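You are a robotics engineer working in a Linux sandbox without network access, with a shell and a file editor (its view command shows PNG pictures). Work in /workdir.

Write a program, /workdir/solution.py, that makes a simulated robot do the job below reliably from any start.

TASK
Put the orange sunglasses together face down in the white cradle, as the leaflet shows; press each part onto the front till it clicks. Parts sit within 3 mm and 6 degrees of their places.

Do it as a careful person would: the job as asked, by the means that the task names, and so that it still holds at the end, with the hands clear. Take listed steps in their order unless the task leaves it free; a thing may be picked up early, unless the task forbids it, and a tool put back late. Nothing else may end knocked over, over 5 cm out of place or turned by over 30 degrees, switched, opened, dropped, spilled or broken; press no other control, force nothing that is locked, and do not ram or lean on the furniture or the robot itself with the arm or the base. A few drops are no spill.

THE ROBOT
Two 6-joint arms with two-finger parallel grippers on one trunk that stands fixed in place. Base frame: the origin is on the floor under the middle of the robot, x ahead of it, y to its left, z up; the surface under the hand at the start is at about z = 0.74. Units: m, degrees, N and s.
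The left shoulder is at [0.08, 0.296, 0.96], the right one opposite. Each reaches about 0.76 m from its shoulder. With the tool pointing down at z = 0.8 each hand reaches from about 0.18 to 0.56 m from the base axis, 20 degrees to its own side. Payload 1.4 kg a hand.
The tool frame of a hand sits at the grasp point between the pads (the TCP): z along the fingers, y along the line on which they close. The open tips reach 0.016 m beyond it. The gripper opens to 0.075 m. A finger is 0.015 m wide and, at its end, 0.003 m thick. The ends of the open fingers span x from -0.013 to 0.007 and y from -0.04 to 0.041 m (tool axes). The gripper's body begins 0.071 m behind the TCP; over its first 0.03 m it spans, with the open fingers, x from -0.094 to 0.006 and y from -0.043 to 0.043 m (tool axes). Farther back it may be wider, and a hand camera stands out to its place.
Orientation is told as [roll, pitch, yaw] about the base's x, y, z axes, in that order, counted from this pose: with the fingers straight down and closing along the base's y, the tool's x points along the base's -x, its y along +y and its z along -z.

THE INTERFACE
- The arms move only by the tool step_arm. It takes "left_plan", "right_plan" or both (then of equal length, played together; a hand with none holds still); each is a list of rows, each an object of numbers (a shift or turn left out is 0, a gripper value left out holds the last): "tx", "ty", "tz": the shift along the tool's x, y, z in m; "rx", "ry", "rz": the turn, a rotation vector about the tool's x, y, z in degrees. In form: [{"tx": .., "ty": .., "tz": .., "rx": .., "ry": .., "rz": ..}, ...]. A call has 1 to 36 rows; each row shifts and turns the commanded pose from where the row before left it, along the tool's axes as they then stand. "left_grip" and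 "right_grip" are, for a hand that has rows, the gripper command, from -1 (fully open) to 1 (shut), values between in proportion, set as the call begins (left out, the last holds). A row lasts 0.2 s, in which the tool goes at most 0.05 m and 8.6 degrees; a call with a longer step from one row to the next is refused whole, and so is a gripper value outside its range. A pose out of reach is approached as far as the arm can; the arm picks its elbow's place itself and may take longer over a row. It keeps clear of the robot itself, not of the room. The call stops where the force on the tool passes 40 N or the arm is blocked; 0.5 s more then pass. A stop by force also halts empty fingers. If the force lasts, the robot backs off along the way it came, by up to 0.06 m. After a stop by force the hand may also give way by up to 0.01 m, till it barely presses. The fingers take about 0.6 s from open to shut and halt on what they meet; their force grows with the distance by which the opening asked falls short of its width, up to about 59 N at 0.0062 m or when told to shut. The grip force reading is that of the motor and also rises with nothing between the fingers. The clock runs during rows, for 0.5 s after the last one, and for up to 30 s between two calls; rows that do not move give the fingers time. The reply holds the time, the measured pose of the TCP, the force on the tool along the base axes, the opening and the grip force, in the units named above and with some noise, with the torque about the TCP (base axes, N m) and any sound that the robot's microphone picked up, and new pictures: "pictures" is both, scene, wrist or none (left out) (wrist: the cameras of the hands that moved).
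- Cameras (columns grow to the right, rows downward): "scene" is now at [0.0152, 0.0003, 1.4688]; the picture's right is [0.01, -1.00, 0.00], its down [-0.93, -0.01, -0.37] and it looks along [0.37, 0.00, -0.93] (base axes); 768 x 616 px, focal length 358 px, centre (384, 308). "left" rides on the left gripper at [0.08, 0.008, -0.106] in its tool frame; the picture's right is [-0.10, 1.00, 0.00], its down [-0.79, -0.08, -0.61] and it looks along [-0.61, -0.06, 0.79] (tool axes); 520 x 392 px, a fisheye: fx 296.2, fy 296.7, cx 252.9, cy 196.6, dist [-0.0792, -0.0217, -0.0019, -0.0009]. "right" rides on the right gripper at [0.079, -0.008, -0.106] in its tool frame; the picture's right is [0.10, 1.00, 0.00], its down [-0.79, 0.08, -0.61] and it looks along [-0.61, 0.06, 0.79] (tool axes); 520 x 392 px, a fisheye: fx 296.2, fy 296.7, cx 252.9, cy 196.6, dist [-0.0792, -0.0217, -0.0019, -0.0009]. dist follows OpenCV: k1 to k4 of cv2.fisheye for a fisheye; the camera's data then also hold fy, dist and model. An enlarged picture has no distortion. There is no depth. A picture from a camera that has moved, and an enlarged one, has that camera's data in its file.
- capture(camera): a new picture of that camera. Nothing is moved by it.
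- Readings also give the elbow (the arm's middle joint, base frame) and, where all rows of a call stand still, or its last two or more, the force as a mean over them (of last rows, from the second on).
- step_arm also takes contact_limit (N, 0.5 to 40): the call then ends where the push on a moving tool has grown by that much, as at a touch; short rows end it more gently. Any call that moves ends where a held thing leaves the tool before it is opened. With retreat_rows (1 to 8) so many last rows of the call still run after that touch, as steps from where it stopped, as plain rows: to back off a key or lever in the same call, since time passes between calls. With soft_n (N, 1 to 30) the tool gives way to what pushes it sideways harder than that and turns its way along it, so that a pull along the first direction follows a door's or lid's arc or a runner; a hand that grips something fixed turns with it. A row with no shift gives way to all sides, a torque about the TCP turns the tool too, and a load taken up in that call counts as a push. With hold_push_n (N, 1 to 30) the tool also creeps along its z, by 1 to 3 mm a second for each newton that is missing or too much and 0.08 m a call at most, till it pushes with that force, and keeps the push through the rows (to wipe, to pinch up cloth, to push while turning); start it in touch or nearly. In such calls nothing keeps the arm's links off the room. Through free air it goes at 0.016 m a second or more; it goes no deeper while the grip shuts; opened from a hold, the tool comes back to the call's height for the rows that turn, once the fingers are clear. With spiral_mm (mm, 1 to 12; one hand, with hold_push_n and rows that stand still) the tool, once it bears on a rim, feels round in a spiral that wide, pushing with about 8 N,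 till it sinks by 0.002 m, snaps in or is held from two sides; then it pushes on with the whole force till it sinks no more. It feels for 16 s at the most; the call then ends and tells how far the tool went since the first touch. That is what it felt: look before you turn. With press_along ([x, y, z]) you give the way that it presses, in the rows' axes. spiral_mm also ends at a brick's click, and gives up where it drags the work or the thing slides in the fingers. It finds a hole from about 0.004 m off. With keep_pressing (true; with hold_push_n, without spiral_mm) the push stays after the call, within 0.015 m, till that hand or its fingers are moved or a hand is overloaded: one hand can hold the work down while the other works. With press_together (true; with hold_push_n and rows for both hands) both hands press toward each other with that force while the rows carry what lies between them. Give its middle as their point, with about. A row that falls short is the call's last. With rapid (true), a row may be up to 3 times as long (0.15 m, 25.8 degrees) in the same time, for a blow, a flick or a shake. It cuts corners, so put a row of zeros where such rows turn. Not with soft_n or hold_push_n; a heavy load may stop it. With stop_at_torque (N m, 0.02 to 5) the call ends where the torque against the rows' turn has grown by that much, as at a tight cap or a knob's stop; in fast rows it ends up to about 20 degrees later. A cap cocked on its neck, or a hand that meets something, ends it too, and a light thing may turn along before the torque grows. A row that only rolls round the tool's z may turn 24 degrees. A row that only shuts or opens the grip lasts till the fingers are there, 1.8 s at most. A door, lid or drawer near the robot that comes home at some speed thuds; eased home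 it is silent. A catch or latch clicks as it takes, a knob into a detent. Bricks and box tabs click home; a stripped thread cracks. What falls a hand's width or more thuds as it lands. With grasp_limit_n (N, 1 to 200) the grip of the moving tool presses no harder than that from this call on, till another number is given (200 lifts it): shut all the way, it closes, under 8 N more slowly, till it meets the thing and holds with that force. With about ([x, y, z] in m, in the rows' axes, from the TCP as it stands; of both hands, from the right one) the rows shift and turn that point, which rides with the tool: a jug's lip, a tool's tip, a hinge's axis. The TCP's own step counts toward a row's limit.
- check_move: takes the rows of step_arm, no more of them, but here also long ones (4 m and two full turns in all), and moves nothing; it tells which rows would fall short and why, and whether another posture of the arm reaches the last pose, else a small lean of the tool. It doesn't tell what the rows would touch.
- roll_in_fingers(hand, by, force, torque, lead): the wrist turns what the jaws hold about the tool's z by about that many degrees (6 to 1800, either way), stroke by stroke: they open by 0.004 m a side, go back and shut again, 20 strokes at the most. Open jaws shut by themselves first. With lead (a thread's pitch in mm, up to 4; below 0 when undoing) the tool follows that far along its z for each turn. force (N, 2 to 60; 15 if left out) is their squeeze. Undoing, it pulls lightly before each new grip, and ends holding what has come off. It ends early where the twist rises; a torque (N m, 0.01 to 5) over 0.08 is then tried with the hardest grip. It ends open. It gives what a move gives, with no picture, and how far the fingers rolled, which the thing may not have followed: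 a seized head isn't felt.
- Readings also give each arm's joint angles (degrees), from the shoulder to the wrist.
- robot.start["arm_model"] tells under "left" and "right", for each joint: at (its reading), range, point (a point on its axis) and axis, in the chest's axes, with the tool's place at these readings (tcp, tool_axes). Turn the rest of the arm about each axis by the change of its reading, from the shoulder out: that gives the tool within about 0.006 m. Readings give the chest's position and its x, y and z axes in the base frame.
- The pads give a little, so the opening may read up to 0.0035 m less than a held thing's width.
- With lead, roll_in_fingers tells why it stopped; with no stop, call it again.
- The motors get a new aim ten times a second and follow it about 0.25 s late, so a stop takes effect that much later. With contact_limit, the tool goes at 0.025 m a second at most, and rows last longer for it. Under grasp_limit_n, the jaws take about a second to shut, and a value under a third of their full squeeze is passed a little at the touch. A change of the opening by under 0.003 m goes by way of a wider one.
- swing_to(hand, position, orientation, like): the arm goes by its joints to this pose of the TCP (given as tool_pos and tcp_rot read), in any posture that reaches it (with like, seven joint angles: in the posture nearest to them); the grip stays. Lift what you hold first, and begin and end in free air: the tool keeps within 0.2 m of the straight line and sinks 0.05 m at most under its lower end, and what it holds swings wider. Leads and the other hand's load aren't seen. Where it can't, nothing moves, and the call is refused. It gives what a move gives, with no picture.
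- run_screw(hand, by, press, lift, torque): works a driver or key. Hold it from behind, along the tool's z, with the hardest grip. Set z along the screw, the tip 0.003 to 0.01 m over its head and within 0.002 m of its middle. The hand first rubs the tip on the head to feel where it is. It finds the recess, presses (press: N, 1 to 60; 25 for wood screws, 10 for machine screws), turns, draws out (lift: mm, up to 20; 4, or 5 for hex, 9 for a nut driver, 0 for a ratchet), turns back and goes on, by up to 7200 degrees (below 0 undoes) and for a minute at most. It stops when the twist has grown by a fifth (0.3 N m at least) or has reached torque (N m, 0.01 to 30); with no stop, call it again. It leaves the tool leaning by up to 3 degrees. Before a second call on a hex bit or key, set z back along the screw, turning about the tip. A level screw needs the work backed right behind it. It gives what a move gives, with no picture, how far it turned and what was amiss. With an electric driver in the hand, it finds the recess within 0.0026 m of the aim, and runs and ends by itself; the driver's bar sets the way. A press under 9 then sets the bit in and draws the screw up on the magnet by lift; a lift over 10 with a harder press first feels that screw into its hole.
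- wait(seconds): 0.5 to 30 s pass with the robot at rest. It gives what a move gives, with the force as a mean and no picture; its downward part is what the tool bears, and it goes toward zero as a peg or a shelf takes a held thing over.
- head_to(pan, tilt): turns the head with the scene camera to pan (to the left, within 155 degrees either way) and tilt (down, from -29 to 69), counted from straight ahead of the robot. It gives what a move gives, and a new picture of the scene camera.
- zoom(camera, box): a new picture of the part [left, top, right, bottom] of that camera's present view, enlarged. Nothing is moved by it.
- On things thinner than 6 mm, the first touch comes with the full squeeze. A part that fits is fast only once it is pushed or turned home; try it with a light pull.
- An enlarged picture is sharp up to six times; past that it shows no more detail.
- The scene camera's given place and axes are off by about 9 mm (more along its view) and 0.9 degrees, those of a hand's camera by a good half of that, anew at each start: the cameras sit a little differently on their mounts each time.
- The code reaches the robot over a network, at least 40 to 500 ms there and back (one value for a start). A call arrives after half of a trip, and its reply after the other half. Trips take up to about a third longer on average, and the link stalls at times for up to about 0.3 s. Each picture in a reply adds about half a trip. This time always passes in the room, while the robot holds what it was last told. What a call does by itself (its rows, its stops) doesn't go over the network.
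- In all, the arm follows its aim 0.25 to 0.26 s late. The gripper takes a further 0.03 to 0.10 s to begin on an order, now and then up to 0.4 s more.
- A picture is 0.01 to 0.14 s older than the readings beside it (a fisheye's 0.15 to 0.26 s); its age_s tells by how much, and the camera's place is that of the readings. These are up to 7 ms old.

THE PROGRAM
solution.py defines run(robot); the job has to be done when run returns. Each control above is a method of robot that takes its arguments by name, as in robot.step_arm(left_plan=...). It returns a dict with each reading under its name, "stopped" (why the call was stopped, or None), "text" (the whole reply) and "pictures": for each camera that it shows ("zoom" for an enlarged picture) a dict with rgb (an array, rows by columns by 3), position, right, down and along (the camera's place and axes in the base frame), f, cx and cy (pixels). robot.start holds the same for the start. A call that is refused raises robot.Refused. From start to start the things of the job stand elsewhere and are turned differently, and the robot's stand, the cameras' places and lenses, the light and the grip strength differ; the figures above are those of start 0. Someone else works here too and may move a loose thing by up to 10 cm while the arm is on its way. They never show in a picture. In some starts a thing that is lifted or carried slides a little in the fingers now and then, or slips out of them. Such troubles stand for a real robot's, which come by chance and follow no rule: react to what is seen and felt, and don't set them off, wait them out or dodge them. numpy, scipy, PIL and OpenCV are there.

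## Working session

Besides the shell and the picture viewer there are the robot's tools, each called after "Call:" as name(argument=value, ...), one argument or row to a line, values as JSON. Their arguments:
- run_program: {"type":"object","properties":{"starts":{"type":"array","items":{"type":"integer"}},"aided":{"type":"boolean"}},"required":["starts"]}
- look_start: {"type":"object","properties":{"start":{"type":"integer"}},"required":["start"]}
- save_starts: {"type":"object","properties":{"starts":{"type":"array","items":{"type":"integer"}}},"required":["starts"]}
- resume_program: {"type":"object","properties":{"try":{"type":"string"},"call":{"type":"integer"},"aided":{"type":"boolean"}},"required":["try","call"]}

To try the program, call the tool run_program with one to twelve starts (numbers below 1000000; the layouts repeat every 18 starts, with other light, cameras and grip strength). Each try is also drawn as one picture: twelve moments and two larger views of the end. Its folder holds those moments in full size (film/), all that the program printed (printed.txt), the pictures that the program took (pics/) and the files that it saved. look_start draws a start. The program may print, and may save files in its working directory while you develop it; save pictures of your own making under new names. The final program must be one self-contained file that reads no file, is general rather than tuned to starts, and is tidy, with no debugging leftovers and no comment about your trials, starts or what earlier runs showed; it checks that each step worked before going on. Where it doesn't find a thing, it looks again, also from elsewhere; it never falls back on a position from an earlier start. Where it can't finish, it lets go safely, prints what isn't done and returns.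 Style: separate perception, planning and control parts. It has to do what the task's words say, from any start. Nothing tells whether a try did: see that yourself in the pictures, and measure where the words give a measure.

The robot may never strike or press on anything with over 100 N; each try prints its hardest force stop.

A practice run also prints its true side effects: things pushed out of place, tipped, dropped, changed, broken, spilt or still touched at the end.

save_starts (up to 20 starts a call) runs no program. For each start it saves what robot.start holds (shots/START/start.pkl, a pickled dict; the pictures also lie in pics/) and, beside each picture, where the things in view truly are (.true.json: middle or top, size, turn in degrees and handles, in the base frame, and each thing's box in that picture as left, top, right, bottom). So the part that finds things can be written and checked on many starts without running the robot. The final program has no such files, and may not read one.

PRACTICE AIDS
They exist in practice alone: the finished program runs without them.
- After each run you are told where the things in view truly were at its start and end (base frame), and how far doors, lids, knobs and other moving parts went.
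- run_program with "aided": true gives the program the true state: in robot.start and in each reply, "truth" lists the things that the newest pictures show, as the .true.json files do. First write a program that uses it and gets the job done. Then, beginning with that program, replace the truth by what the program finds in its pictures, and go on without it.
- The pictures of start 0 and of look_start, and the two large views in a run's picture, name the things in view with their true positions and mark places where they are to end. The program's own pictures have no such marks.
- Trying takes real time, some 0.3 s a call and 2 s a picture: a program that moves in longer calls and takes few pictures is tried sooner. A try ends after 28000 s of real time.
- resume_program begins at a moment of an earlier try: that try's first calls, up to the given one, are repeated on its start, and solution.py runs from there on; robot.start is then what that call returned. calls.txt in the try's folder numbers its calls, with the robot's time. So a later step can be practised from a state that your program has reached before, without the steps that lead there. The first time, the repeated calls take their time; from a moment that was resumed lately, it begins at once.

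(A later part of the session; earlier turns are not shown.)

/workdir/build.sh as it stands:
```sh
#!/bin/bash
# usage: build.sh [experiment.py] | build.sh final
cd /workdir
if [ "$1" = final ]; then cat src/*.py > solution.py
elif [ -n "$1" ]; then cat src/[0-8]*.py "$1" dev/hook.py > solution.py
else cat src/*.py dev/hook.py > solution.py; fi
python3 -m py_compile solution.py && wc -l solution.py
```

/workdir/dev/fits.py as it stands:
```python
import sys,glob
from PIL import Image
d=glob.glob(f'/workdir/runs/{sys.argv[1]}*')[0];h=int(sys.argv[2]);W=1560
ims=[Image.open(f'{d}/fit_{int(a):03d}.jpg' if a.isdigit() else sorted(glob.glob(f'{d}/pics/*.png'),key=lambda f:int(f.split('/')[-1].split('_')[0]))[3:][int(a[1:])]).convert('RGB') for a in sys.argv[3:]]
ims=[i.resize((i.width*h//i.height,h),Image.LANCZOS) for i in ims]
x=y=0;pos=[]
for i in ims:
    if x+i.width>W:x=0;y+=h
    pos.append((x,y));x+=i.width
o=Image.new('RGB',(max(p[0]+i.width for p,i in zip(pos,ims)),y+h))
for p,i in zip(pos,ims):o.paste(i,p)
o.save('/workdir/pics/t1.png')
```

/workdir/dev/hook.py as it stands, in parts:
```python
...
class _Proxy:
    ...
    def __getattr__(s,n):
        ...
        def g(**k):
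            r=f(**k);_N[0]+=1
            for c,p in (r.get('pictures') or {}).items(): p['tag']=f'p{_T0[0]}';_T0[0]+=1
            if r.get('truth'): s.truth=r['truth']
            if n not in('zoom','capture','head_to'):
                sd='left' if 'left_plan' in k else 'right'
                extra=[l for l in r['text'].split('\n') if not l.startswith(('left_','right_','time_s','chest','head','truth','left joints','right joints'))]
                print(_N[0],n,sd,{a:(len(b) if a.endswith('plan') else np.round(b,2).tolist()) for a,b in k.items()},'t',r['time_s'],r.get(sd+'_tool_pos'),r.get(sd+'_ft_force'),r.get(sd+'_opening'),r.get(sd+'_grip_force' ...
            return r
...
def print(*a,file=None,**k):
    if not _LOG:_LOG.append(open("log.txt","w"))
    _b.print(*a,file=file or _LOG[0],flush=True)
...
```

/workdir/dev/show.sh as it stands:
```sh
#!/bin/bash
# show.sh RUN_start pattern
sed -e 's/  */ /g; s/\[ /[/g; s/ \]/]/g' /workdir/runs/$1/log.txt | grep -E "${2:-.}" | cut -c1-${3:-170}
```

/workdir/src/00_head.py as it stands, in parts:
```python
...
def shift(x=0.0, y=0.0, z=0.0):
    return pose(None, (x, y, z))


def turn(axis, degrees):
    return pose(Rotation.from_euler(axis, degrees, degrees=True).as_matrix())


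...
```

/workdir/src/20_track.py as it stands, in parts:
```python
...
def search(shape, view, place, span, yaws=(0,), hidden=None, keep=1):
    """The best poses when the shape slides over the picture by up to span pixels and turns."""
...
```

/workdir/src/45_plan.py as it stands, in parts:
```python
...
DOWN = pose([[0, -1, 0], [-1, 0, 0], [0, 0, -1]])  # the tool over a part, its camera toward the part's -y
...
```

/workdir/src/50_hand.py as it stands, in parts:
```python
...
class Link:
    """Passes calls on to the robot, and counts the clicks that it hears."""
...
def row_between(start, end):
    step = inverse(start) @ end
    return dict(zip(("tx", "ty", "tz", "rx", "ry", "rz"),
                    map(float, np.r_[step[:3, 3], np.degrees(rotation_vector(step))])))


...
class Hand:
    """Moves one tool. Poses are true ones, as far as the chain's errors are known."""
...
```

```bash
cd /workdir; dev/show.sh 021_start1 '^\[1(1[0-9]|2[0-4]) ' 150; grep -E "^1(1[0-9]|2[0-6]) " runs/021_start1/trace.txt | cut -c1-220; echo; dev/show.sh 021_start0 '^\[1(2[4-9]|3[0-9]|4[0-9]|5[0-9]|6[0-9]) ' 150;  grep -E "^1(2[5-9]|3[0-3]|4[0-7]) " runs/021_start0/trace.txt | cut -c1-220
```

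```text
[110 f77 p52] found ['(198.3,91.5,764.0 yaw -95.4 tilt 0.0)']
[110 f77 p52] == left lens left lean 0 heading -90 cost 0 False
[112 f78 p53] locate 0.83 133 (200.1,94.0,764.0 yaw -95.8 tilt 0.2)
[112 f78 p53] seen [0.7 -4. -42.9 0.5 0.1 0.2]
[117 f79 p54] locate 0.87 139 (200.0,94.0,764.0 yaw -95.8 tilt 0.0)
[117 f79 p54] seen [2.4 -0.9 -33.2 0.7 -0.1 -0.5]
[119 f80 p55] locate 0.89 142 (199.9,94.1,764.0 yaw -95.7 tilt 0.1)
[119 f80 p55] seen [2.4 -0.7 -33.1 0.7 -0.2 -0.5]
[121 f81 p56] locate 0.9 144 (199.9,94.0,764.0 yaw -95.8 tilt 0.1)
[121 f81 p56] seen [2.5 -0.8 -33.1 0.7 -0.2 -0.5]
[123 f82 p57] locate 0.89 142 (199.8,94.1,764.0 yaw -95.8 tilt 0.1)
[123 f82 p57] seen [2.6 -0.9 -33. 0.7 -0.2 -0.5]
[124 f82 p57] TROUBLE the fingers missed the lens
111 step_arm left {'left_plan': 32, 'left_grip': -0.4} t 209.0 [0.2106, 0.0774, 0.8249] [-1.1, 2.4, 0.4] 0.0527 0.0 None []
113 step_arm left {'left_plan': 11} t 210.2 [0.2109, 0.0773, 0.8243] [-0.4, 0.6, 2.3] 0.0527 0.1 None ["left hand out of reach, approached as far as the arm can: row 2 (row 2: the arm would meet the robot's body; short b
114 step_arm left {'left_plan': 11} t 211.2 [0.2109, 0.0773, 0.8242] [-0.2, 0.5, 1.4] 0.0527 0.0 None ["left hand out of reach, approached as far as the arm can: row 2 (row 2: the arm would meet the robot's body; short b
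115 step_arm left {'left_plan': 11} t 212.2 [0.2109, 0.0774, 0.8242] [-0.3, -0.1, 1.6] 0.0527 0.0 None ["left hand out of reach, approached as far as the arm can: row 2 (row 2: the arm would meet the robot's body; short 
116 step_arm left {'left_plan': 11} t 214.6 [0.2141, 0.0789, 0.8152] [-0.1, -0.8, 1.2] 0.0527 0.1 None ["left hand out of reach, approached as far as the arm can: row 9 (row 9: the arm would meet the robot's body; short 
118 step_arm left {'left_plan': 15} t 215.7 [0.2141, 0.079, 0.8151] [-0.7, -0.1, 1.1] 0.0527 0.0 None ["left hand out of reach, approached as far as the arm can: row 2 (row 2: the arm would meet the robot's body; short b
120 step_arm left {'left_plan': 15} t 216.8 [0.2141, 0.079, 0.8151] [-1.3, -0.6, 1.6] 0.0527 0.0 None ["left hand out of reach, approached as far as the arm can: row 2 (row 2: the arm would meet the robot's body; short b
122 step_arm left {'left_plan': 15} t 218.0 [0.214, 0.0791, 0.815] [-0.4, 0.0, 1.4] 0.0527 0.0 None ["left hand out of reach, approached as far as the arm can: row 2 (row 2: the arm would meet the robot's body; short by 
124 step_arm left {'left_plan': 8, 'grasp_limit_n': 40, 'left_grip': 1.0} t 221.9 [0.215, 0.078, 0.8139] [-1.0, 1.7, 0.9] 0.0 19.2 None []
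125 step_arm left {'left_plan': 2} t 222.9 [0.215, 0.078, 0.8139] [-0.8, 0.7, 0.7] 0.0 19.2 None []
126 step_arm left {'left_plan': 4, 'left_grip': -0.4} t 224.6 [0.2152, 0.0781, 0.814] [-1.6, 2.5, 0.3] 0.0525 0.1 None []

[124 f88 p56] found ['(359.8,-51.4,740.0 yaw 60.6 tilt 0.0)']
[124 f88 p56] == nose pad right lean 0 heading 180 cost 25 (338.4,8.8,740.0 yaw 120.0 tilt 0.0)
[126 f89 p57] locate 0.66 173 (358.3,-50.4,740.0 yaw 61.4 tilt 0.1)
[126 f89 p57] seen [0.8 -0.8 -49.9 -0.4 -0. -0.5]
[129 f90 p58] locate 0.61 158 (358.3,-50.4,740.0 yaw 61.8 tilt 0.1)
[129 f90 p58] seen [-0.3 1.4 -14.9 -0.3 0.2 0.6]
[131 f91 p59] locate 0.61 151 (358.1,-50.2,740.0 yaw 61.8 tilt 0.0)
[131 f91 p59] seen [-0.4 -1.2 -0.3 0.4 -0.2 0.3]
[132 f91 p59] TROUBLE the fingers missed the nose pad
[139 f92 p61] found ['(357.9,-51.6,740.0 yaw 59.1 tilt 0.0)']
[139 f92 p61] == nose pad right lean 0 heading 180 cost 25 (342.4,12.8,740.0 yaw 120.0 tilt 0.0)
[141 f93 p62] locate 0.7 181 (357.0,-50.2,740.0 yaw 59.8 tilt 0.1)
[141 f93 p62] seen [1. -2.9 -44.3 0. 0.5 -0.2]
[144 f94 p63] locate 0.67 173 (356.7,-50.7,740.0 yaw 60.0 tilt 0.1)
[144 f94 p63] seen [0.2 0.9 -15. -0.3 0.1 0.1]
[146 f95 p64] locate 0.63 159 (355.6,-50.4,740.0 yaw 60.3 tilt 0.2)
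[146 f95 p64] seen [-1.2 0.1 0.2 0.1 -0.1 0.4]
[149 f96 p65] load 0.88 0.5 0.015 [-0.3 -0.5 -0. 0. -0. -0.1] [-0.3 0.7 1. -0.1 -0. -0.1]
[152 f96 p65] land 4.4 [-1.2, -2.3, 10.2]
[158 f97 p67] found ['(343.3,12.0,740.0 yaw 119.4 tilt 0.0)']
[158 f97 p67] == nose pad left lean 10 heading 0 cost 7 False
[160 f98 p68] locate 0.77 167 (344.4,11.2,740.0 yaw 119.4 tilt 0.0)
[160 f98 p68] seen [1. -3.4 -46.5 0.2 0. -1.]
[162 f99 p69] locate 0.67 141 (345.4,11.9,739.9 yaw 119.6 tilt 0.1)
[162 f99 p69] seen [-4.1 1.3 -14.5 0.2 0.2 0.5]
[164 f100 p70] locate 0.73 151 (345.1,11.4,739.9 yaw 119.6 tilt 0.2)
[164 f100 p70] seen [0.8 0.6 0.1 -0.1 -0. 0.1]
[167 f103 p71] load 0.98 0.6 0.0129 [0.5 2.1 -3. 0.5 -0.1 -1.1] [0.5 3.6 -2. 0.4 -0.1 -1.1]
125 step_arm right {'right_plan': 35, 'right_grip': 0.18} t 234.6 [0.3561, -0.0481, 0.8097] [-0.1, -0.9, 1.9] 0.0303 0.0 None []
127 step_arm right {'right_plan': 12} t 237.8 [0.3576, -0.0494, 0.7737] [-3.5, -2.0, 1.3] 0.0303 0.1 None []
128 step_arm right {'right_plan': 12} t 240.8 [0.3583, -0.0467, 0.7747] [-0.6, -0.6, 2.5] 0.0303 0.1 None []
130 step_arm right {'right_plan': 16} t 244.8 [0.357, -0.0488, 0.7601] [-0.7, -0.3, 1.0] 0.0303 0.1 None []
132 step_arm right {'right_plan': 8, 'grasp_limit_n': 40, 'right_grip': 1.0} t 247.8 [0.3565, -0.0492, 0.7589] [2.3, 1.3, 1.5] 0.0153 39.0 None []
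133 step_arm right {'right_plan': 2} t 248.8 [0.3565, -0.0492, 0.7589] [1.6, 2.0, 1.1] 0.0153 38.8 None []
140 step_arm right {'right_plan': 35, 'right_grip': 0.18} t 276.6 [0.3535, -0.0497, 0.804] [1.4, 1.0, 0.2] 0.0313 0.1 None []
142 step_arm right {'right_plan': 11} t 279.6 [0.3588, -0.0478, 0.777] [-1.3, -0.6, 0.8] 0.0313 0.1 None []
143 step_arm right {'right_plan': 11} t 282.4 [0.356, -0.0472, 0.7747] [-0.7, 0.5, 2.8] 0.0313 0.1 None []
145 step_arm right {'right_plan': 16} t 286.4 [0.3558, -0.0482, 0.7595] [-0.5, 0.8, 1.4] 0.0313 0.1 None []
147 step_arm right {'right_plan': 8, 'grasp_limit_n': 40, 'right_grip': 1.0} t 289.6 [0.3559, -0.0481, 0.7587] [1.5, 1.2, 2.1] 0.015 34.9 None []
```

```bash
cd /workdir; dev/show.sh 021_start0 '^\[(2[3-9][0-9]|3[0-4][0-9]) ' 150
```

```text
[230 f188 p101] found ['(486.2,-177.6,760.0 yaw -96.7 tilt 0.0)', '(482.4,-237.1,760.0 yaw -94.1 tilt 0.0)']
[230 f188 p101] == left temple right lean 50 heading 0 cost 35 False
[232 f189 p102] locate 0.95 281 (485.7,-179.1,760.0 yaw -94.9 tilt 0.3)
[232 f189 p102] seen [1.9 4.5 -87.5 0.7 -0. 0.4]
[235 f190 p103] locate 0.93 274 (485.7,-180.2,760.0 yaw -94.0 tilt 0.5)
[235 f190 p103] seen [-1.1 2.4 -85.1 0.6 0.2 0.6]
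[237 f191 p104] locate 0.97 242 (483.6,-179.4,760.0 yaw -93.3 tilt 0.6)
[237 f191 p104] seen [-1.4 0.2 1.2 0.4 -0.2 0.6]
[240 f192 p105] load 0.96 0.7 0.0044 [0. 1.1 0. -0.1 0.4 0.] [0. -1.3 0.4 -0.2 0.4 0.]
[242 f193 p106] load 0.99 0.7 0.0044 [-0.3 1.1 0.1 -0.2 0.1 4.5] [-0.3 -0.2 0.5 -0.4 0.4 4.5]
[243 f197 p107] look [0.5 0.6 26.6 -1.2 -0.6 0.5] 0.98 [-0.7 -1.5 1.6 0.9 0.5 0.1] 0.98 0.87 [-0.8 -0.5 -0.4] -0.8 
[245 f201 p108] look [5.9 -1.7 14.5 0.4 0.2 -0.7] 0.87 [0.6 0.8 1.3 0.5 -0.1 0.1] 0.95 0.82 [-0.8 -0.9 -0.3] 1.7 
[247 f205 p109] look [2.9 0. 15.1 0.2 0.2 0.1] 0.86 [0.5 1.1 0.2 0.3 -0.1 0.] 0.93 0.79 [-0.7 -1.1 -0.3] 1.9 
[248 f205 p109] land 5.0 [-1.8, 0.3, 6.1]
[249 f209 p110] look [0.3 4.2 11.3 1.3 0.3 -0.4] 0.86 [0.3 -0.2 -0.8 0.1 0. 0.4] 0.88 0.84 [0.1 -0.8 -0.] 6.1 TOUCH
[249 f209 p110] gauged -2.3
[251 f213 p111] look [1.7 -1.9 9.8 -0.1 0.1 0.9] 0.87 [-0.4 1.1 0.4 0.1 -0.2 -0.4] 0.94 0.78 [-0.6 -1.2 -0.3] 1.3 
[253 f217 p112] look [0.7 -0.7 12.5 -0.2 -0.1 0.1] 0.84 [-0.6 0.2 0.1 0. -0.3 -0.3] 0.91 0.78 [-0.7 -1.3 -0.2] 1.5 
[255 f221 p113] look [-0.6 -0.1 11.6 0.1 0.4 -0.3] 0.85 [-0.2 0.2 0.1 -0. -0.2 -0.2] 0.91 0.79 [-0.7 -1.3 -0.2] 1.0 
[256 f221 p113] down -0.2 [-0.6, 0.7, 2.9] clicks 0 elbow 62.6
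[257 f225 p114] look [0.5 -0.5 2.2 0. -0.1 0.4] 0.81 [-0.3 0.4 -0.1 0.1 -0.1 -0.4] 0.86 0.75 [-0.9 -1.7 -0.5] 2.9 
[258 f225 p114] press 1.8 [-0.6, 1.9, 7.1] 1
[259 f229 p115] look [-0.6 0. 0.7 0.5 -0.2 -0.3] 0.83 [0.4 0.6 -0.4 -0.4 -0. 0.2] 0.84 0.89 [-0. -1.3 0.1] 7.1 TOUCH
[265 f230 p117] found ['(482.3,-237.1,760.0 yaw -94.1 tilt 0.0)']
[265 f230 p117] == right temple right lean 20 heading 0 cost 14 False
[267 f231 p118] locate 0.93 275 (480.3,-240.9,760.0 yaw -93.0 tilt 0.6)
[267 f231 p118] seen [2.9 5.4 -87.1 -1.1 0.5 -0.3]
[270 f232 p119] locate 0.74 218 (479.7,-239.7,760.0 yaw -92.4 tilt 0.5)
[270 f232 p119] seen [-0.4 0.3 -85.2 0.2 0. 0.5]
[272 f233 p120] locate 0.75 205 (479.1,-239.9,760.0 yaw -92.1 tilt 0.7)
[272 f233 p120] seen [-0.3 -0.7 0.1 0.4 0.1 0.5]
[275 f236 p121] load 0.97 2.1 0.0044 [-0.4 1.7 0.6 0.1 0.6 8.6] [-0.4 1. 2.1 0.1 0.6 8.6]
[277 f237 p122] load 0.93 1.2 0.0044 [-0.2 1.6 0. -0.4 0.1 0.5] [-0.9 2.6 2.1 -0.3 0.6 9.1]
[278 f241 p123] look [-4.6 -1. 34. -0.2 0.8 2.2] 0.91 [2.1 -0.8 -2. -0.3 -0.3 0.1] 0.99 0.97 [0.3 -0.6 -0.7] -1.3 
[280 f245 p124] look [7.6 0.9 14.2 0. -0.6 -1.1] 0.98 [0. -1.1 -0.4 -0. -0.1 0.3] 0.99 0.97 [0.4 -0.8 -0.7] 1.5 
[282 f249 p125] look [3.7 -1. 13.6 -0.3 0.1 -0.3] 0.97 [-0.6 -1. -0. -0.1 -0.2 0.2] 0.99 0.96 [0.4 -0.7 -0.7] 2.2 
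[283 f249 p125] land 5.7 [1.2, 2.2, 13.3]
[284 f253 p126] look [3.5 0.3 12.9 0.2 0.2 0.6] 0.87 [0.3 -0.7 -1.4 -0.2 -0.1 0.1] 0.98 0.88 [-0.1 0.1 -1.3] 13.3 TOUCH
[284 f253 p126] gauged -3.9
[286 f257 p127] look [0.5 -0. 9.9 0.2 -0.3 -0.8] 0.85 [0.5 1. 0.7 0.1 0.2 0.1] 0.99 0.97 [0.2 -0.8 -0.4] 2.1 
[288 f261 p128] look [2.5 -1.8 9.6 -0. -0.5 -0.3] 0.98 [-0.1 0.3 0.4 -0.1 -0. 0.1] 0.98 0.97 [0.3 -0.8 -0.3] 6.6 
[290 f265 p129] look [-2.4 2.1 12.8 0.1 0.7 -0.4] 0.98 [0.1 -0.3 0.2 0.1 -0.1 0.1] 0.99 0.97 [0.4 -1. -0.2] 1.8 
[292 f269 p130] look [1.1 -0.8 10.1 -0.1 -0.3 0.] 0.98 [-0. 0.2 0.2 -0.1 -0.1 -0.] 0.98 0.97 [0.4 -0.9 -0.2] 0.6 
[294 f273 p131] look [-0. 0.4 10.1 -0.1 0.1 -0.1] 0.98 [0.1 0.2 0.3 -0. -0. -0.] 0.98 0.97 [0.4 -1. -0.2] 1.1 
[295 f273 p131] down 5.2 [0.6, 2.4, 13.0] clicks 0 elbow 63.7
[296 f277 p132] look [-0.3 0.9 9.3 0.3 0.2 0.4] 0.96 [0.4 -0.2 -1.3 -0.2 -0.1 -0.1] 0.96 0.97 [0.3 -0.8 -0.3] 13.0 TOUCH
[298 f278 p133] load 0.93 0.6 0.0044 [0.3 0.9 0. -0.2 -0.2 0.6] [-1.1 6.5 -1.8 -0.4 0.4 9.6]
[300 f282 p134] look [1.1 -2.5 16.6 -0.3 -0.2 -0.1] 0.98 [0.1 0.1 0.7 0. 0.1 0.2] 1.0 0.96 [0.4 -0.9 -0.1] 1.8 
[302 f286 p135] look [0.9 -0.6 9.7 0.1 -0.1 -0.3] 0.98 [-0.3 0.2 0.3 0.1 -0. 0.1] 0.99 0.98 [0.5 -1. -0.] 0.7 
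[304 f290 p136] look [-0.3 0.9 11.2 0.1 0.1 -0.] 0.98 [-0.3 -0.3 0.2 -0.1 -0.1 -0.] 0.99 0.97 [0.3 -0.9 -0.1] 1.1 
[306 f294 p137] look [2.2 -2.5 9.4 -0.5 -0.4 0.] 0.96 [0.1 0.6 0.3 0.1 -0. -0.1] 0.96 0.97 [0.4 -0.9 -0.1] 4.5 
[308 f298 p138] look [-1.1 1.7 10.4 0.4 0.3 -0.1] 0.97 [0.1 0.3 0.2 0. -0. -0.1] 0.99 0.95 [0.4 -1. -0.] 0.5 
[310 f302 p139] look [-0.8 0.3 13.8 0.1 0. 0.] 0.98 [0.2 -0. -0.5 -0.1 -0. 0.] 0.99 0.97 [0.4 -0.9 -0.1] 1.5 
[311 f302 p139] down 5.5 [0.7, 2.6, 13.0] clicks 0 elbow 63.8
[312 f306 p140] look [-0. -0.2 9.3 0.3 0. 0.5] 0.97 [0.2 -0.3 -1.2 -0.2 -0. -0.] 0.97 0.94 [0.1 -0.6 -0.2] 13.0 TOUCH
[314 f307 p141] load 0.93 0.7 0.0044 [0.4 1. -0. -0.2 -0.2 0.6] [-1. 6.6 -1.8 -0.5 0.3 9.7]
[316 f311 p142] look [1.8 -3.4 14. -0.4 -0.4 -0.1] 0.97 [-0.4 0.3 1.1 0.2 0.2 0.1] 1.0 0.97 [0.4 -0.8 0.] -0.8 
[318 f315 p143] look [1.4 -2.4 13.4 -0.2 0.2 0.] 0.97 [-0.3 -0.1 -0. 0. -0.1 0.] 0.98 0.96 [0.2 -0.8 0.] 7.5 
[320 f319 p144] look [-1.2 -0.1 13.4 0.2 0.1 -0.2] 0.97 [0. -0.1 -0.5 0. -0. 0.1] 0.99 0.95 [0.3 -0.8 0.1] 6.8 
[322 f323 p145] look [0.4 -1.1 13.4 0.2 -0. -0.] 0.96 [-0.2 -0.3 -0.8 -0.1 -0. -0.] 0.98 0.95 [0.3 -0.8 0.3] 11.0 
[323 f323 p145] down 8.3 [-2.8, -0.4, 18.5] clicks 0 elbow 64.4
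[324 f327 p146] look [0.1 6.9 13. 2.2 0.1 0.5] 0.97 [0.1 -0.5 -1.9 -0.6 0. -0.] 0.97 0.9 [-0.2 -0.3 0.] 18.5 TOUCH
[326 f328 p147] load 0.95 0.3 0.0044 [0.2 0.5 -0. 0. -0.1 0.3] [-1.2 6.1 -1.8 -0.2 0.5 9.4]
[328 f332 p148] look [1.6 -0.7 13.1 -0.5 -0.4 -0.5] 0.93 [0. 1.1 1.4 0.3 0.2 0.1] 0.99 0.91 [0.2 -0.7 0.5] 8.2 TOUCH
[330 f336 p149] look [1.2 -0.1 13.2 -0.3 -0.1 -0.4] 0.96 [-0.1 0.4 1.3 0.2 0.1 0.1] 0.99 0.94 [0.4 -0.9 0.5] 5.6 
[332 f340 p150] look [0.1 0.6 13. 0.4 0.2 0.2] 0.96 [0. 0.1 0.5 -0.1 -0. -0.1] 0.98 0.9 [0.2 -0.6 0.5] 7.8 
[333 f340 p150] down 7.9 [0.2, 1.0, 16.1] clicks 0 elbow 64.2
[334 f344 p151] look [-0.7 5.3 12.7 1.7 0.5 0.6] 0.94 [-0.3 -0.8 -1.8 -0.4 -0.1 -0.] 0.99 0.88 [-0.2 -0.2 0.4] 16.1 TOUCH
[336 f345 p152] load 0.95 0.2 0.0044 [-0. 0.3 0. 0. 0. -1.1] [-1.4 5.8 -1.8 -0.2 0.6 8.]
[338 f349 p153] look [2.2 -2.4 11.6 -0.4 -0.2 -0.3] 0.95 [0. 0.1 0.8 0.2 0.1 0.1] 0.99 0.89 [-0.1 -0.4 0.7] 1.1 
[340 f353 p154] look [0.5 0.4 11.6 -0.1 -0. -0.4] 0.93 [0.3 0.2 0.2 0.1 -0. -0.1] 0.99 0.87 [0.2 -0.5 0.7] 1.4 
[341 f353 p154] down 1.4 [-0.2, 1.7, 7.3] clicks 0 elbow 63.3
[342 f357 p155] look [1.5 -0.4 3.9 -0.3 -0. -0.3] 0.94 [0.1 -0. 0.1 0. -0.1 -0.] 0.97 0.9 [0.1 -0.7 0.8] 7.3 TOUCH
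[343 f357 p155] press 4.4 [1.7, 2.0, 11.9] 0
[344 f357 p155] press 7.4 [-2.5, -1.4, 15.4] 0
[345 f357 p155] press 10.0 [-0.6, 0.0, 17.2] 0
[346 f357 p155] press 12.3 [-0.8, -1.1, 18.1] 0
[347 f357 p155] press 13.4 [0.3, -2.1, 16.8] 0
[348 f357 p155] press 14.4 [2.3, -2.7, 16.6] 0
[349 f357 p155] press 12.8 [3.2, -2.5, 12.7] 0
```

```bash
cd /workdir; python3 dev/fits.py 021_start0 520 192 193 234 236 237 278; grep -E "^(27[0-9]|28[0-4]) " runs/021_start0/trace.txt | cut -c1-220
```

```text
271 step_arm right {'right_plan': 18} t 527.1 [0.477, -0.2399, 0.8453] [-0.6, 1.4, 1.3] 0.0303 0.1 None []
273 step_arm right {'right_plan': 8, 'grasp_limit_n': 40, 'right_grip': 1.0} t 530.3 [0.4774, -0.2398, 0.8438] [-4.1, -1.2, -0.2] 0.0044 38.1 None []
274 step_arm right {'right_plan': 6} t 532.6 [0.4792, -0.2399, 0.8692] [1.4, 0.8, -1.0] 0.0044 33.1 None []
276 step_arm right {'right_plan': 14} t 536.3 [0.4645, -0.011, 0.8924] [-5.0, -3.6, -1.3] 0.0044 32.7 None []
279 step_arm right {'right_plan': 11} t 539.7 [0.4655, -0.0202, 0.8727] [-0.7, -0.2, 1.5] 0.0044 32.7 None []
281 step_arm right {'right_plan': 11} t 542.9 [0.4637, -0.0165, 0.8722] [1.1, 1.2, 2.2] 0.0044 33.6 None []
283 step_arm right {'right_plan': 6} t 545.1 [0.4643, -0.0169, 0.8698] [1.2, 2.2, 13.3] 0.0044 32.9 None []
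```

View /workdir/pics/t1.png

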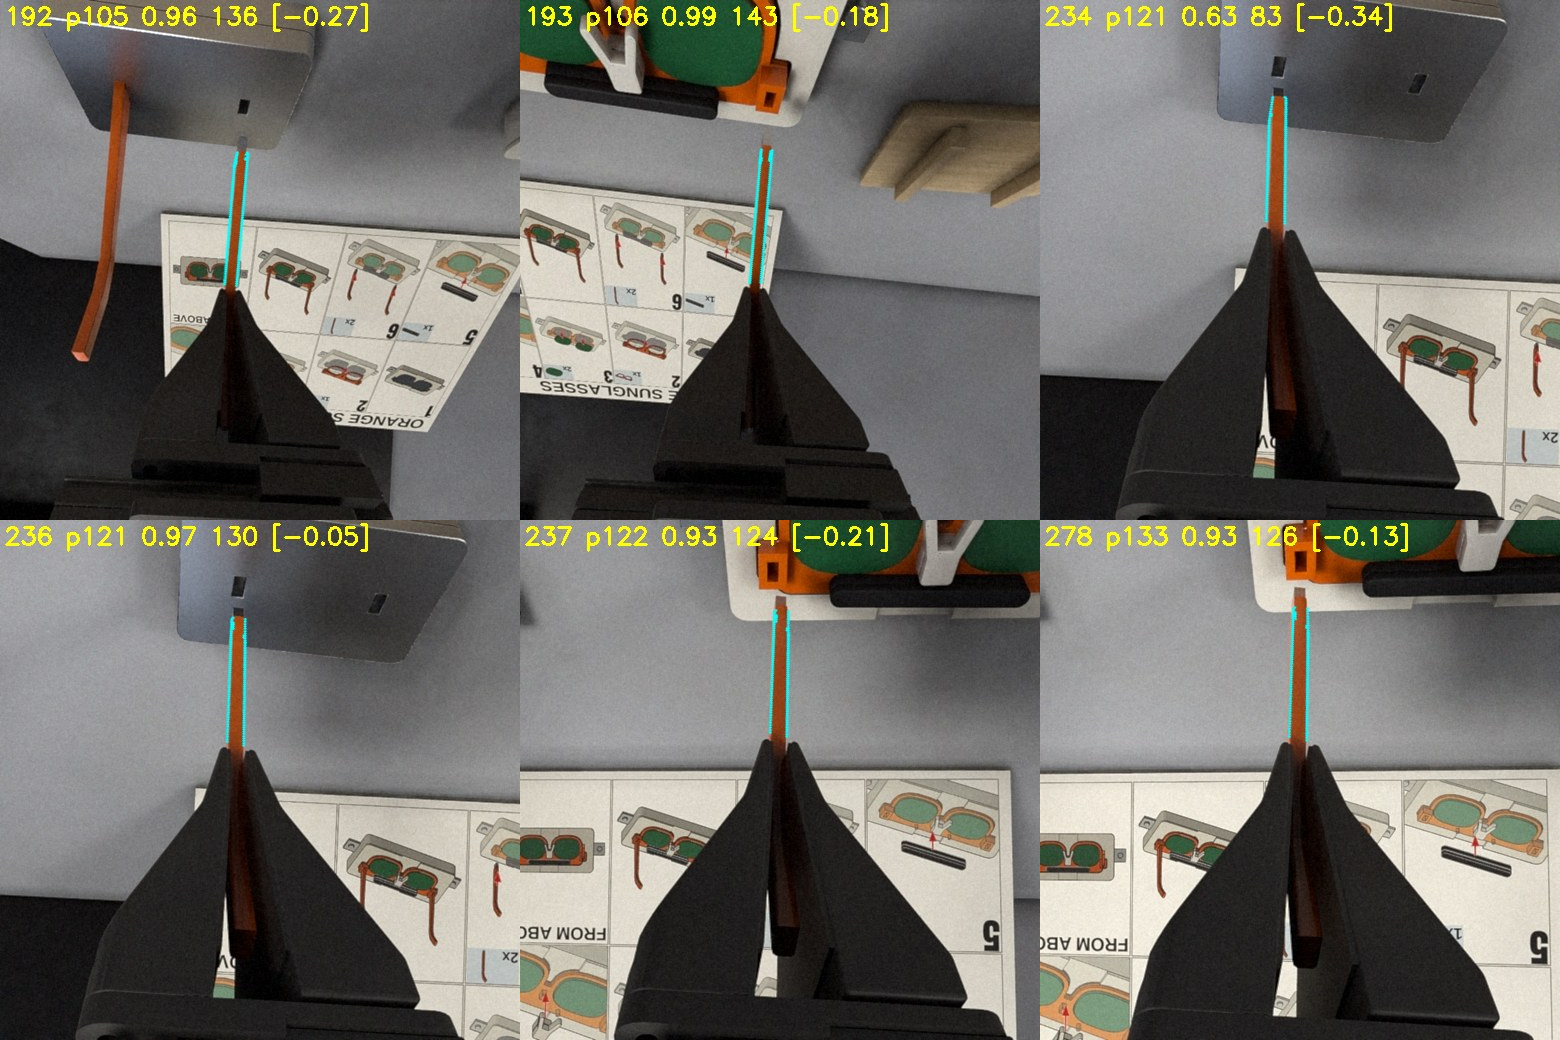

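```bash
cd /workdir; grep -E "^11[368] " runs/021_start1/trace.txt | cut -c100-500; grep -l "out of reach" runs/*/trace.txt; grep -c "out of reach" runs/021*/trace.txt; ls runs/021_start1/film
```

```text
ne ["left hand out of reach, approached as far as the arm can: row 2 (row 2: the arm would meet the robot's body; short by 0.014 m and 2.0 degrees)"]
one ["left hand out of reach, approached as far as the arm can: row 9 (row 9: the arm would meet the robot's body; short by 0.003 m and 0.0 degrees)"]
ne ["left hand out of reach, approached as far as the arm can: row 2 (row 2: the arm would meet the robot's body; short by 0.007 m and 2.0 degrees)"]
runs/021_start1/trace.txt
runs/021_start0/trace.txt:0
runs/021_start1/trace.txt:34
00_0s.png
01_31s.png
02_53s.png
03_73s.png
04_100s.png
05_130s.png
06_158s.png
07_200s.png
08_235s.png
09_267s.png
10_321s.png
11_369s.png
```

View /workdir/runs/021_start1/film.png

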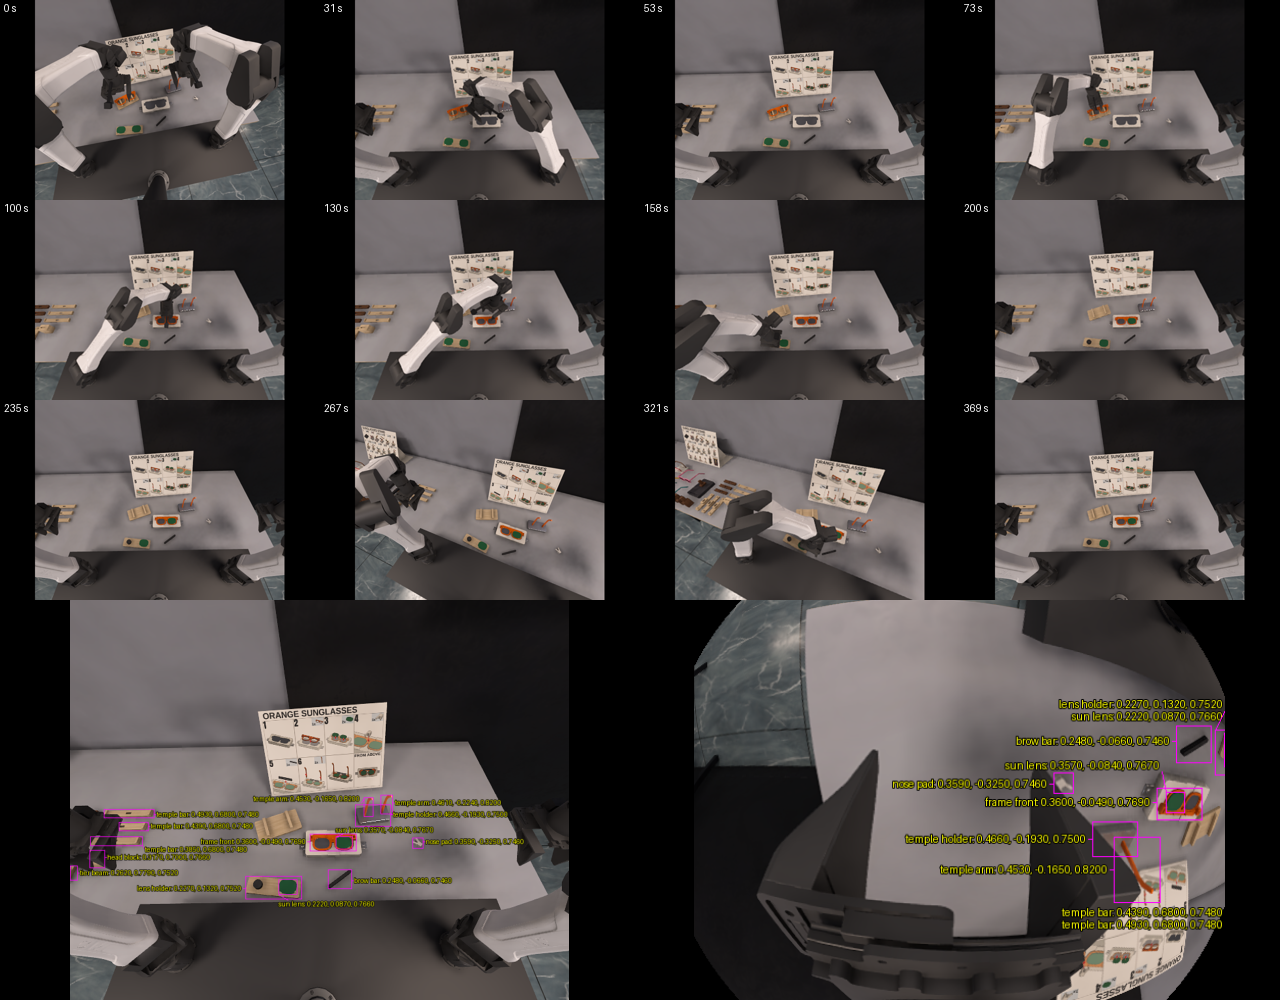

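```bash
cd /workdir; cat > dev/x_body.py <<'EOF'

def run(robot):
    hand = Hand(Link(robot), "left")
    here = hand.read_tool
    for heading, lean in ((0, 0), (0, 25), (0, 50), (90, 0), (-90, 0), (-90, 25), (180, 0), (45, 0), (-45, 0), (135,0), (-135,0)):
        for y in (-0.1, 0.0, 0.1, 0.2, 0.3, 0.42):
            out = []
            for z in (0.76, 0.80, 0.85, 0.9, 0.97):
                R = turn("z", -90 + heading) @ DOWN @ turn("y", -lean)
                a, b = shift(0.38, y, z) @ R, shift(0.05, y, z) @ R
                r = robot.check_move(left_plan=[row_between(here, a), row_between(a, b)])
                print(heading, lean, y, z, r["text"].replace("\n", " | ")[:400])
EOF
./build.sh dev/x_body.py; sed -i "s/if n not in('zoom','capture','head_to'):/if n not in('zoom','capture','head_to','check_move'):/" dev/hook.py; ./build.sh dev/x_body.py
```

```text
1823 solution.py
1823 solution.py
```

Call:
run_program(
  starts=[1],
  aided=true,
)

```text
start 1: the program ran to its end; ended at 20 s after 331 calls; force stops 0; side effects: none; picture: runs/022_start1/film.png
truly, at the start (base frame, m): frame front middle [0.438, 0.137, 0.771], turned -70.0 degrees; sun lens middle [0.233, 0.176, 0.766], turned -97.0 degrees; sun lens middle [0.222, 0.087, 0.766], turned -97.0 degrees; nose pad middle [0.359, -0.325, 0.746], turned 134.0 degrees; brow bar middle [0.248, -0.066, 0.746], turned -55.0 degrees; temple arm middle [0.453, -0.165, 0.82], turned -82.0 degrees; temple arm middle [0.461, -0.224, 0.82], turned -82.0 degrees; lens holder middle [0.227, 0.132, 0.752], turned -97.0 degrees; frame rest middle [0.435, 0.136, 0.752], turned -70.0 degrees; temple holder middle [0.466, -0.193, 0.75], turned -82.0 degrees; leaflet middle [0.671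, -0.031, 0.873], turned -85.0 degrees
truly, at the end (base frame, m): frame front middle [0.438, 0.137, 0.771], turned -70.0 degrees; sun lens middle [0.233, 0.176, 0.766], turned -97.0 degrees; sun lens middle [0.222, 0.087, 0.766], turned -97.0 degrees; nose pad middle [0.359, -0.325, 0.746], turned 134.0 degrees; brow bar middle [0.248, -0.066, 0.746], turned -55.0 degrees; temple arm middle [0.453, -0.165, 0.82], turned -82.0 degrees; temple arm middle [0.461, -0.224, 0.82], turned -82.0 degrees; lens holder middle [0.227, 0.132, 0.752], turned -97.0 degrees; frame rest middle [0.435, 0.136, 0.752], turned -70.0 degrees; temple holder middle [0.466, -0.193, 0.75], turned -82.0 degrees; leaflet middle [0.671, -0.031, 0.873], turned -85.0 degrees
```

```bash
cd /workdir; sed -n '1,3p;12p' runs/022_start1/log.txt; python3 - <<'EOF'
import re,collections
T=collections.OrderedDict()
for l in open('/workdir/runs/022_start1/log.txt'):
    p=l.split()
    if p[0]=='END':continue
    h,le,y,z=p[:4]
    m=re.search(r'row 2: ([^;]*); short by ([\d.]+) m and ([\d.]+)',l)
    r1='row 1' in l
    if m:
        why=m.group(1);tag='B' if 'body' in why else 'J' if 'joint' in why else 'S' if 'itself' in why else '?'
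        s=f"{50+float(m.group(2))*1e3:4.0f}{tag}{'*' if r1 else ' '}"
    else: s='   -  '
    T.setdefault((h,le),collections.OrderedDict()).setdefault(y,[]).append(s)
for k,v in T.items():
    print(k)
    for y,s in v.items(): print('  ',y.rjust(5),*s)
EOF
grep -o "row 2: [^;]*" runs/022_start1/log.txt | sort | uniq -c
```

```text
0 0 -0.1 0.76 left hand would fall short: row 1, 2 (row 1: the arm would meet the other arm; short by 0.022 m and 0.0 degrees; no clear posture reaches the last pose from here)
0 0 -0.1 0.8 left hand would fall short: row 1, 2 (row 1: the arm would meet the other arm; short by 0.026 m and 0.0 degrees; no clear posture reaches the last pose from here)
0 0 -0.1 0.85 left hand would fall short: row 1, 2 (row 1: joint 4 at its end (1 is at the shoulder); short by 0.035 m and 0.0 degrees; no clear posture reaches the last pose from here)
0 0 0.1 0.8 left hand would fall short: row 2 (row 2: the arm would meet the robot's body; short by 0.121 m and 0.0 degrees; no clear posture reaches the last pose from here)
('0', '0')
    -0.1    -      -      -      -      -  
     0.0  171B   171B   171B    87B     -  
     0.1  171B   171B   170B     -      -  
     0.2  193B   171B   171B   122B   105B 
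     0.3  206B   216B   228B   214B   135B 
    0.42  171B   171B   171B   106B     -  
('0', '25')
    -0.1    -      -      -      -      -  
     0.0  310B   292B   175B   128B   128B 
     0.1  310B   292B   175B    54B    54B 
     0.2  310B   292B   175B   149B    98B 
     0.3  309B   290B   260B   272B   206B 
    0.42  309B   290B   176B   132B    69J 
('0', '50')
    -0.1    -      -      -    102B   102B 
     0.0  302B   323B   323B   145B   145B 
     0.1  302B   323B   323B   123B   123B 
     0.2  302B   325B   325B   155B   146J 
     0.3  318J   325B   325B   276B   289B 
    0.42  302B   324B   324B   134B   136J 
('90', '0')
    -0.1    -      -      -      -      -  
     0.0    -      -      -      -      -  
     0.1  346J   346J   346J   346J   346J 
     0.2  228B   228B   208B   191B   163J 
     0.3  228B   228B   210B   193B   172B 
    0.42  228B   228B   210B   117B     -  
('-90', '0')
    -0.1    -      -      -      -      -  
     0.0  228B   228B   208B     -      -  
     0.1  228B   228B   208B     -      -  
     0.2  228B   228B   208B   126B     -  
     0.3  228B   228B   210B   193B   170B 
    0.42  228B   228B   210B   203J   203J 
('-90', '25')
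    -0.1  333?     -      -      -      -  
     0.0  228B   228B   210B     -      -  
     0.1  228B   228B   210B    95B     -  
     0.2  228B   228B   210B   121B    75B 
     0.3  228B   228B   210B   193B   192J 
    0.42  366J   366J   366J   366J   366J 
('180', '0')
    -0.1    -      -      -      -      -  
     0.0    -      -      -      -      -  
     0.1    -      -      -      -      -  
     0.2    -      -      -      -      -  
     0.3    -      -      -      -      -  
    0.42    -      -      -      -      -  
('45', '0')
    -0.1  212B   349?   381?     -      -  
     0.0  212B   212B   200B   110J   110J 
     0.1  212B   212B   200B    80J    80J 
     0.2  212B   212B   200B   146B   114B 
     0.3  212B   212B   200B   162B   159B 
    0.42  187B   159B   178B   153B     -  
('-45', '0')
    -0.1    -      -      -      -      -  
     0.0  213B   213B   200B     -      -  
     0.1  213B   213B   200B     -      -  
     0.2  213B   213B   200B   175B    53B 
     0.3  213B   213B   200B   163B   159B 
    0.42  214B   214B   200B   128B    66B 
('135', '0')
    -0.1    -      -      -      -      -  
     0.0    -      -      -      -      -  
     0.1    -      -      -      -      -  
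     0.2    -      -      -      -      -  
     0.3    -      -      -      -      -  
    0.42  268B   267B   213B   105B     -  
('-135', '0')
    -0.1    -      -      -      -      -  
     0.0  275B   274B   213B    86B    86B 
     0.1  275B   274B   213B    56B    56B 
     0.2  275B   275B   213B   142B    99B 
     0.3    -      -      -      -      -  
    0.42    -      -      -      -      -  
      1 row 2: joint 3 at its end (1 is at the shoulder)
      4 row 2: joint 4 at its end (1 is at the shoulder)
      1 row 2: joint 4, 6 at its end (1 is at the shoulder)
     16 row 2: joint 6 at its end (1 is at the shoulder)
      3 row 2: the arm would meet the other arm
    177 row 2: the arm would meet the robot's body
```

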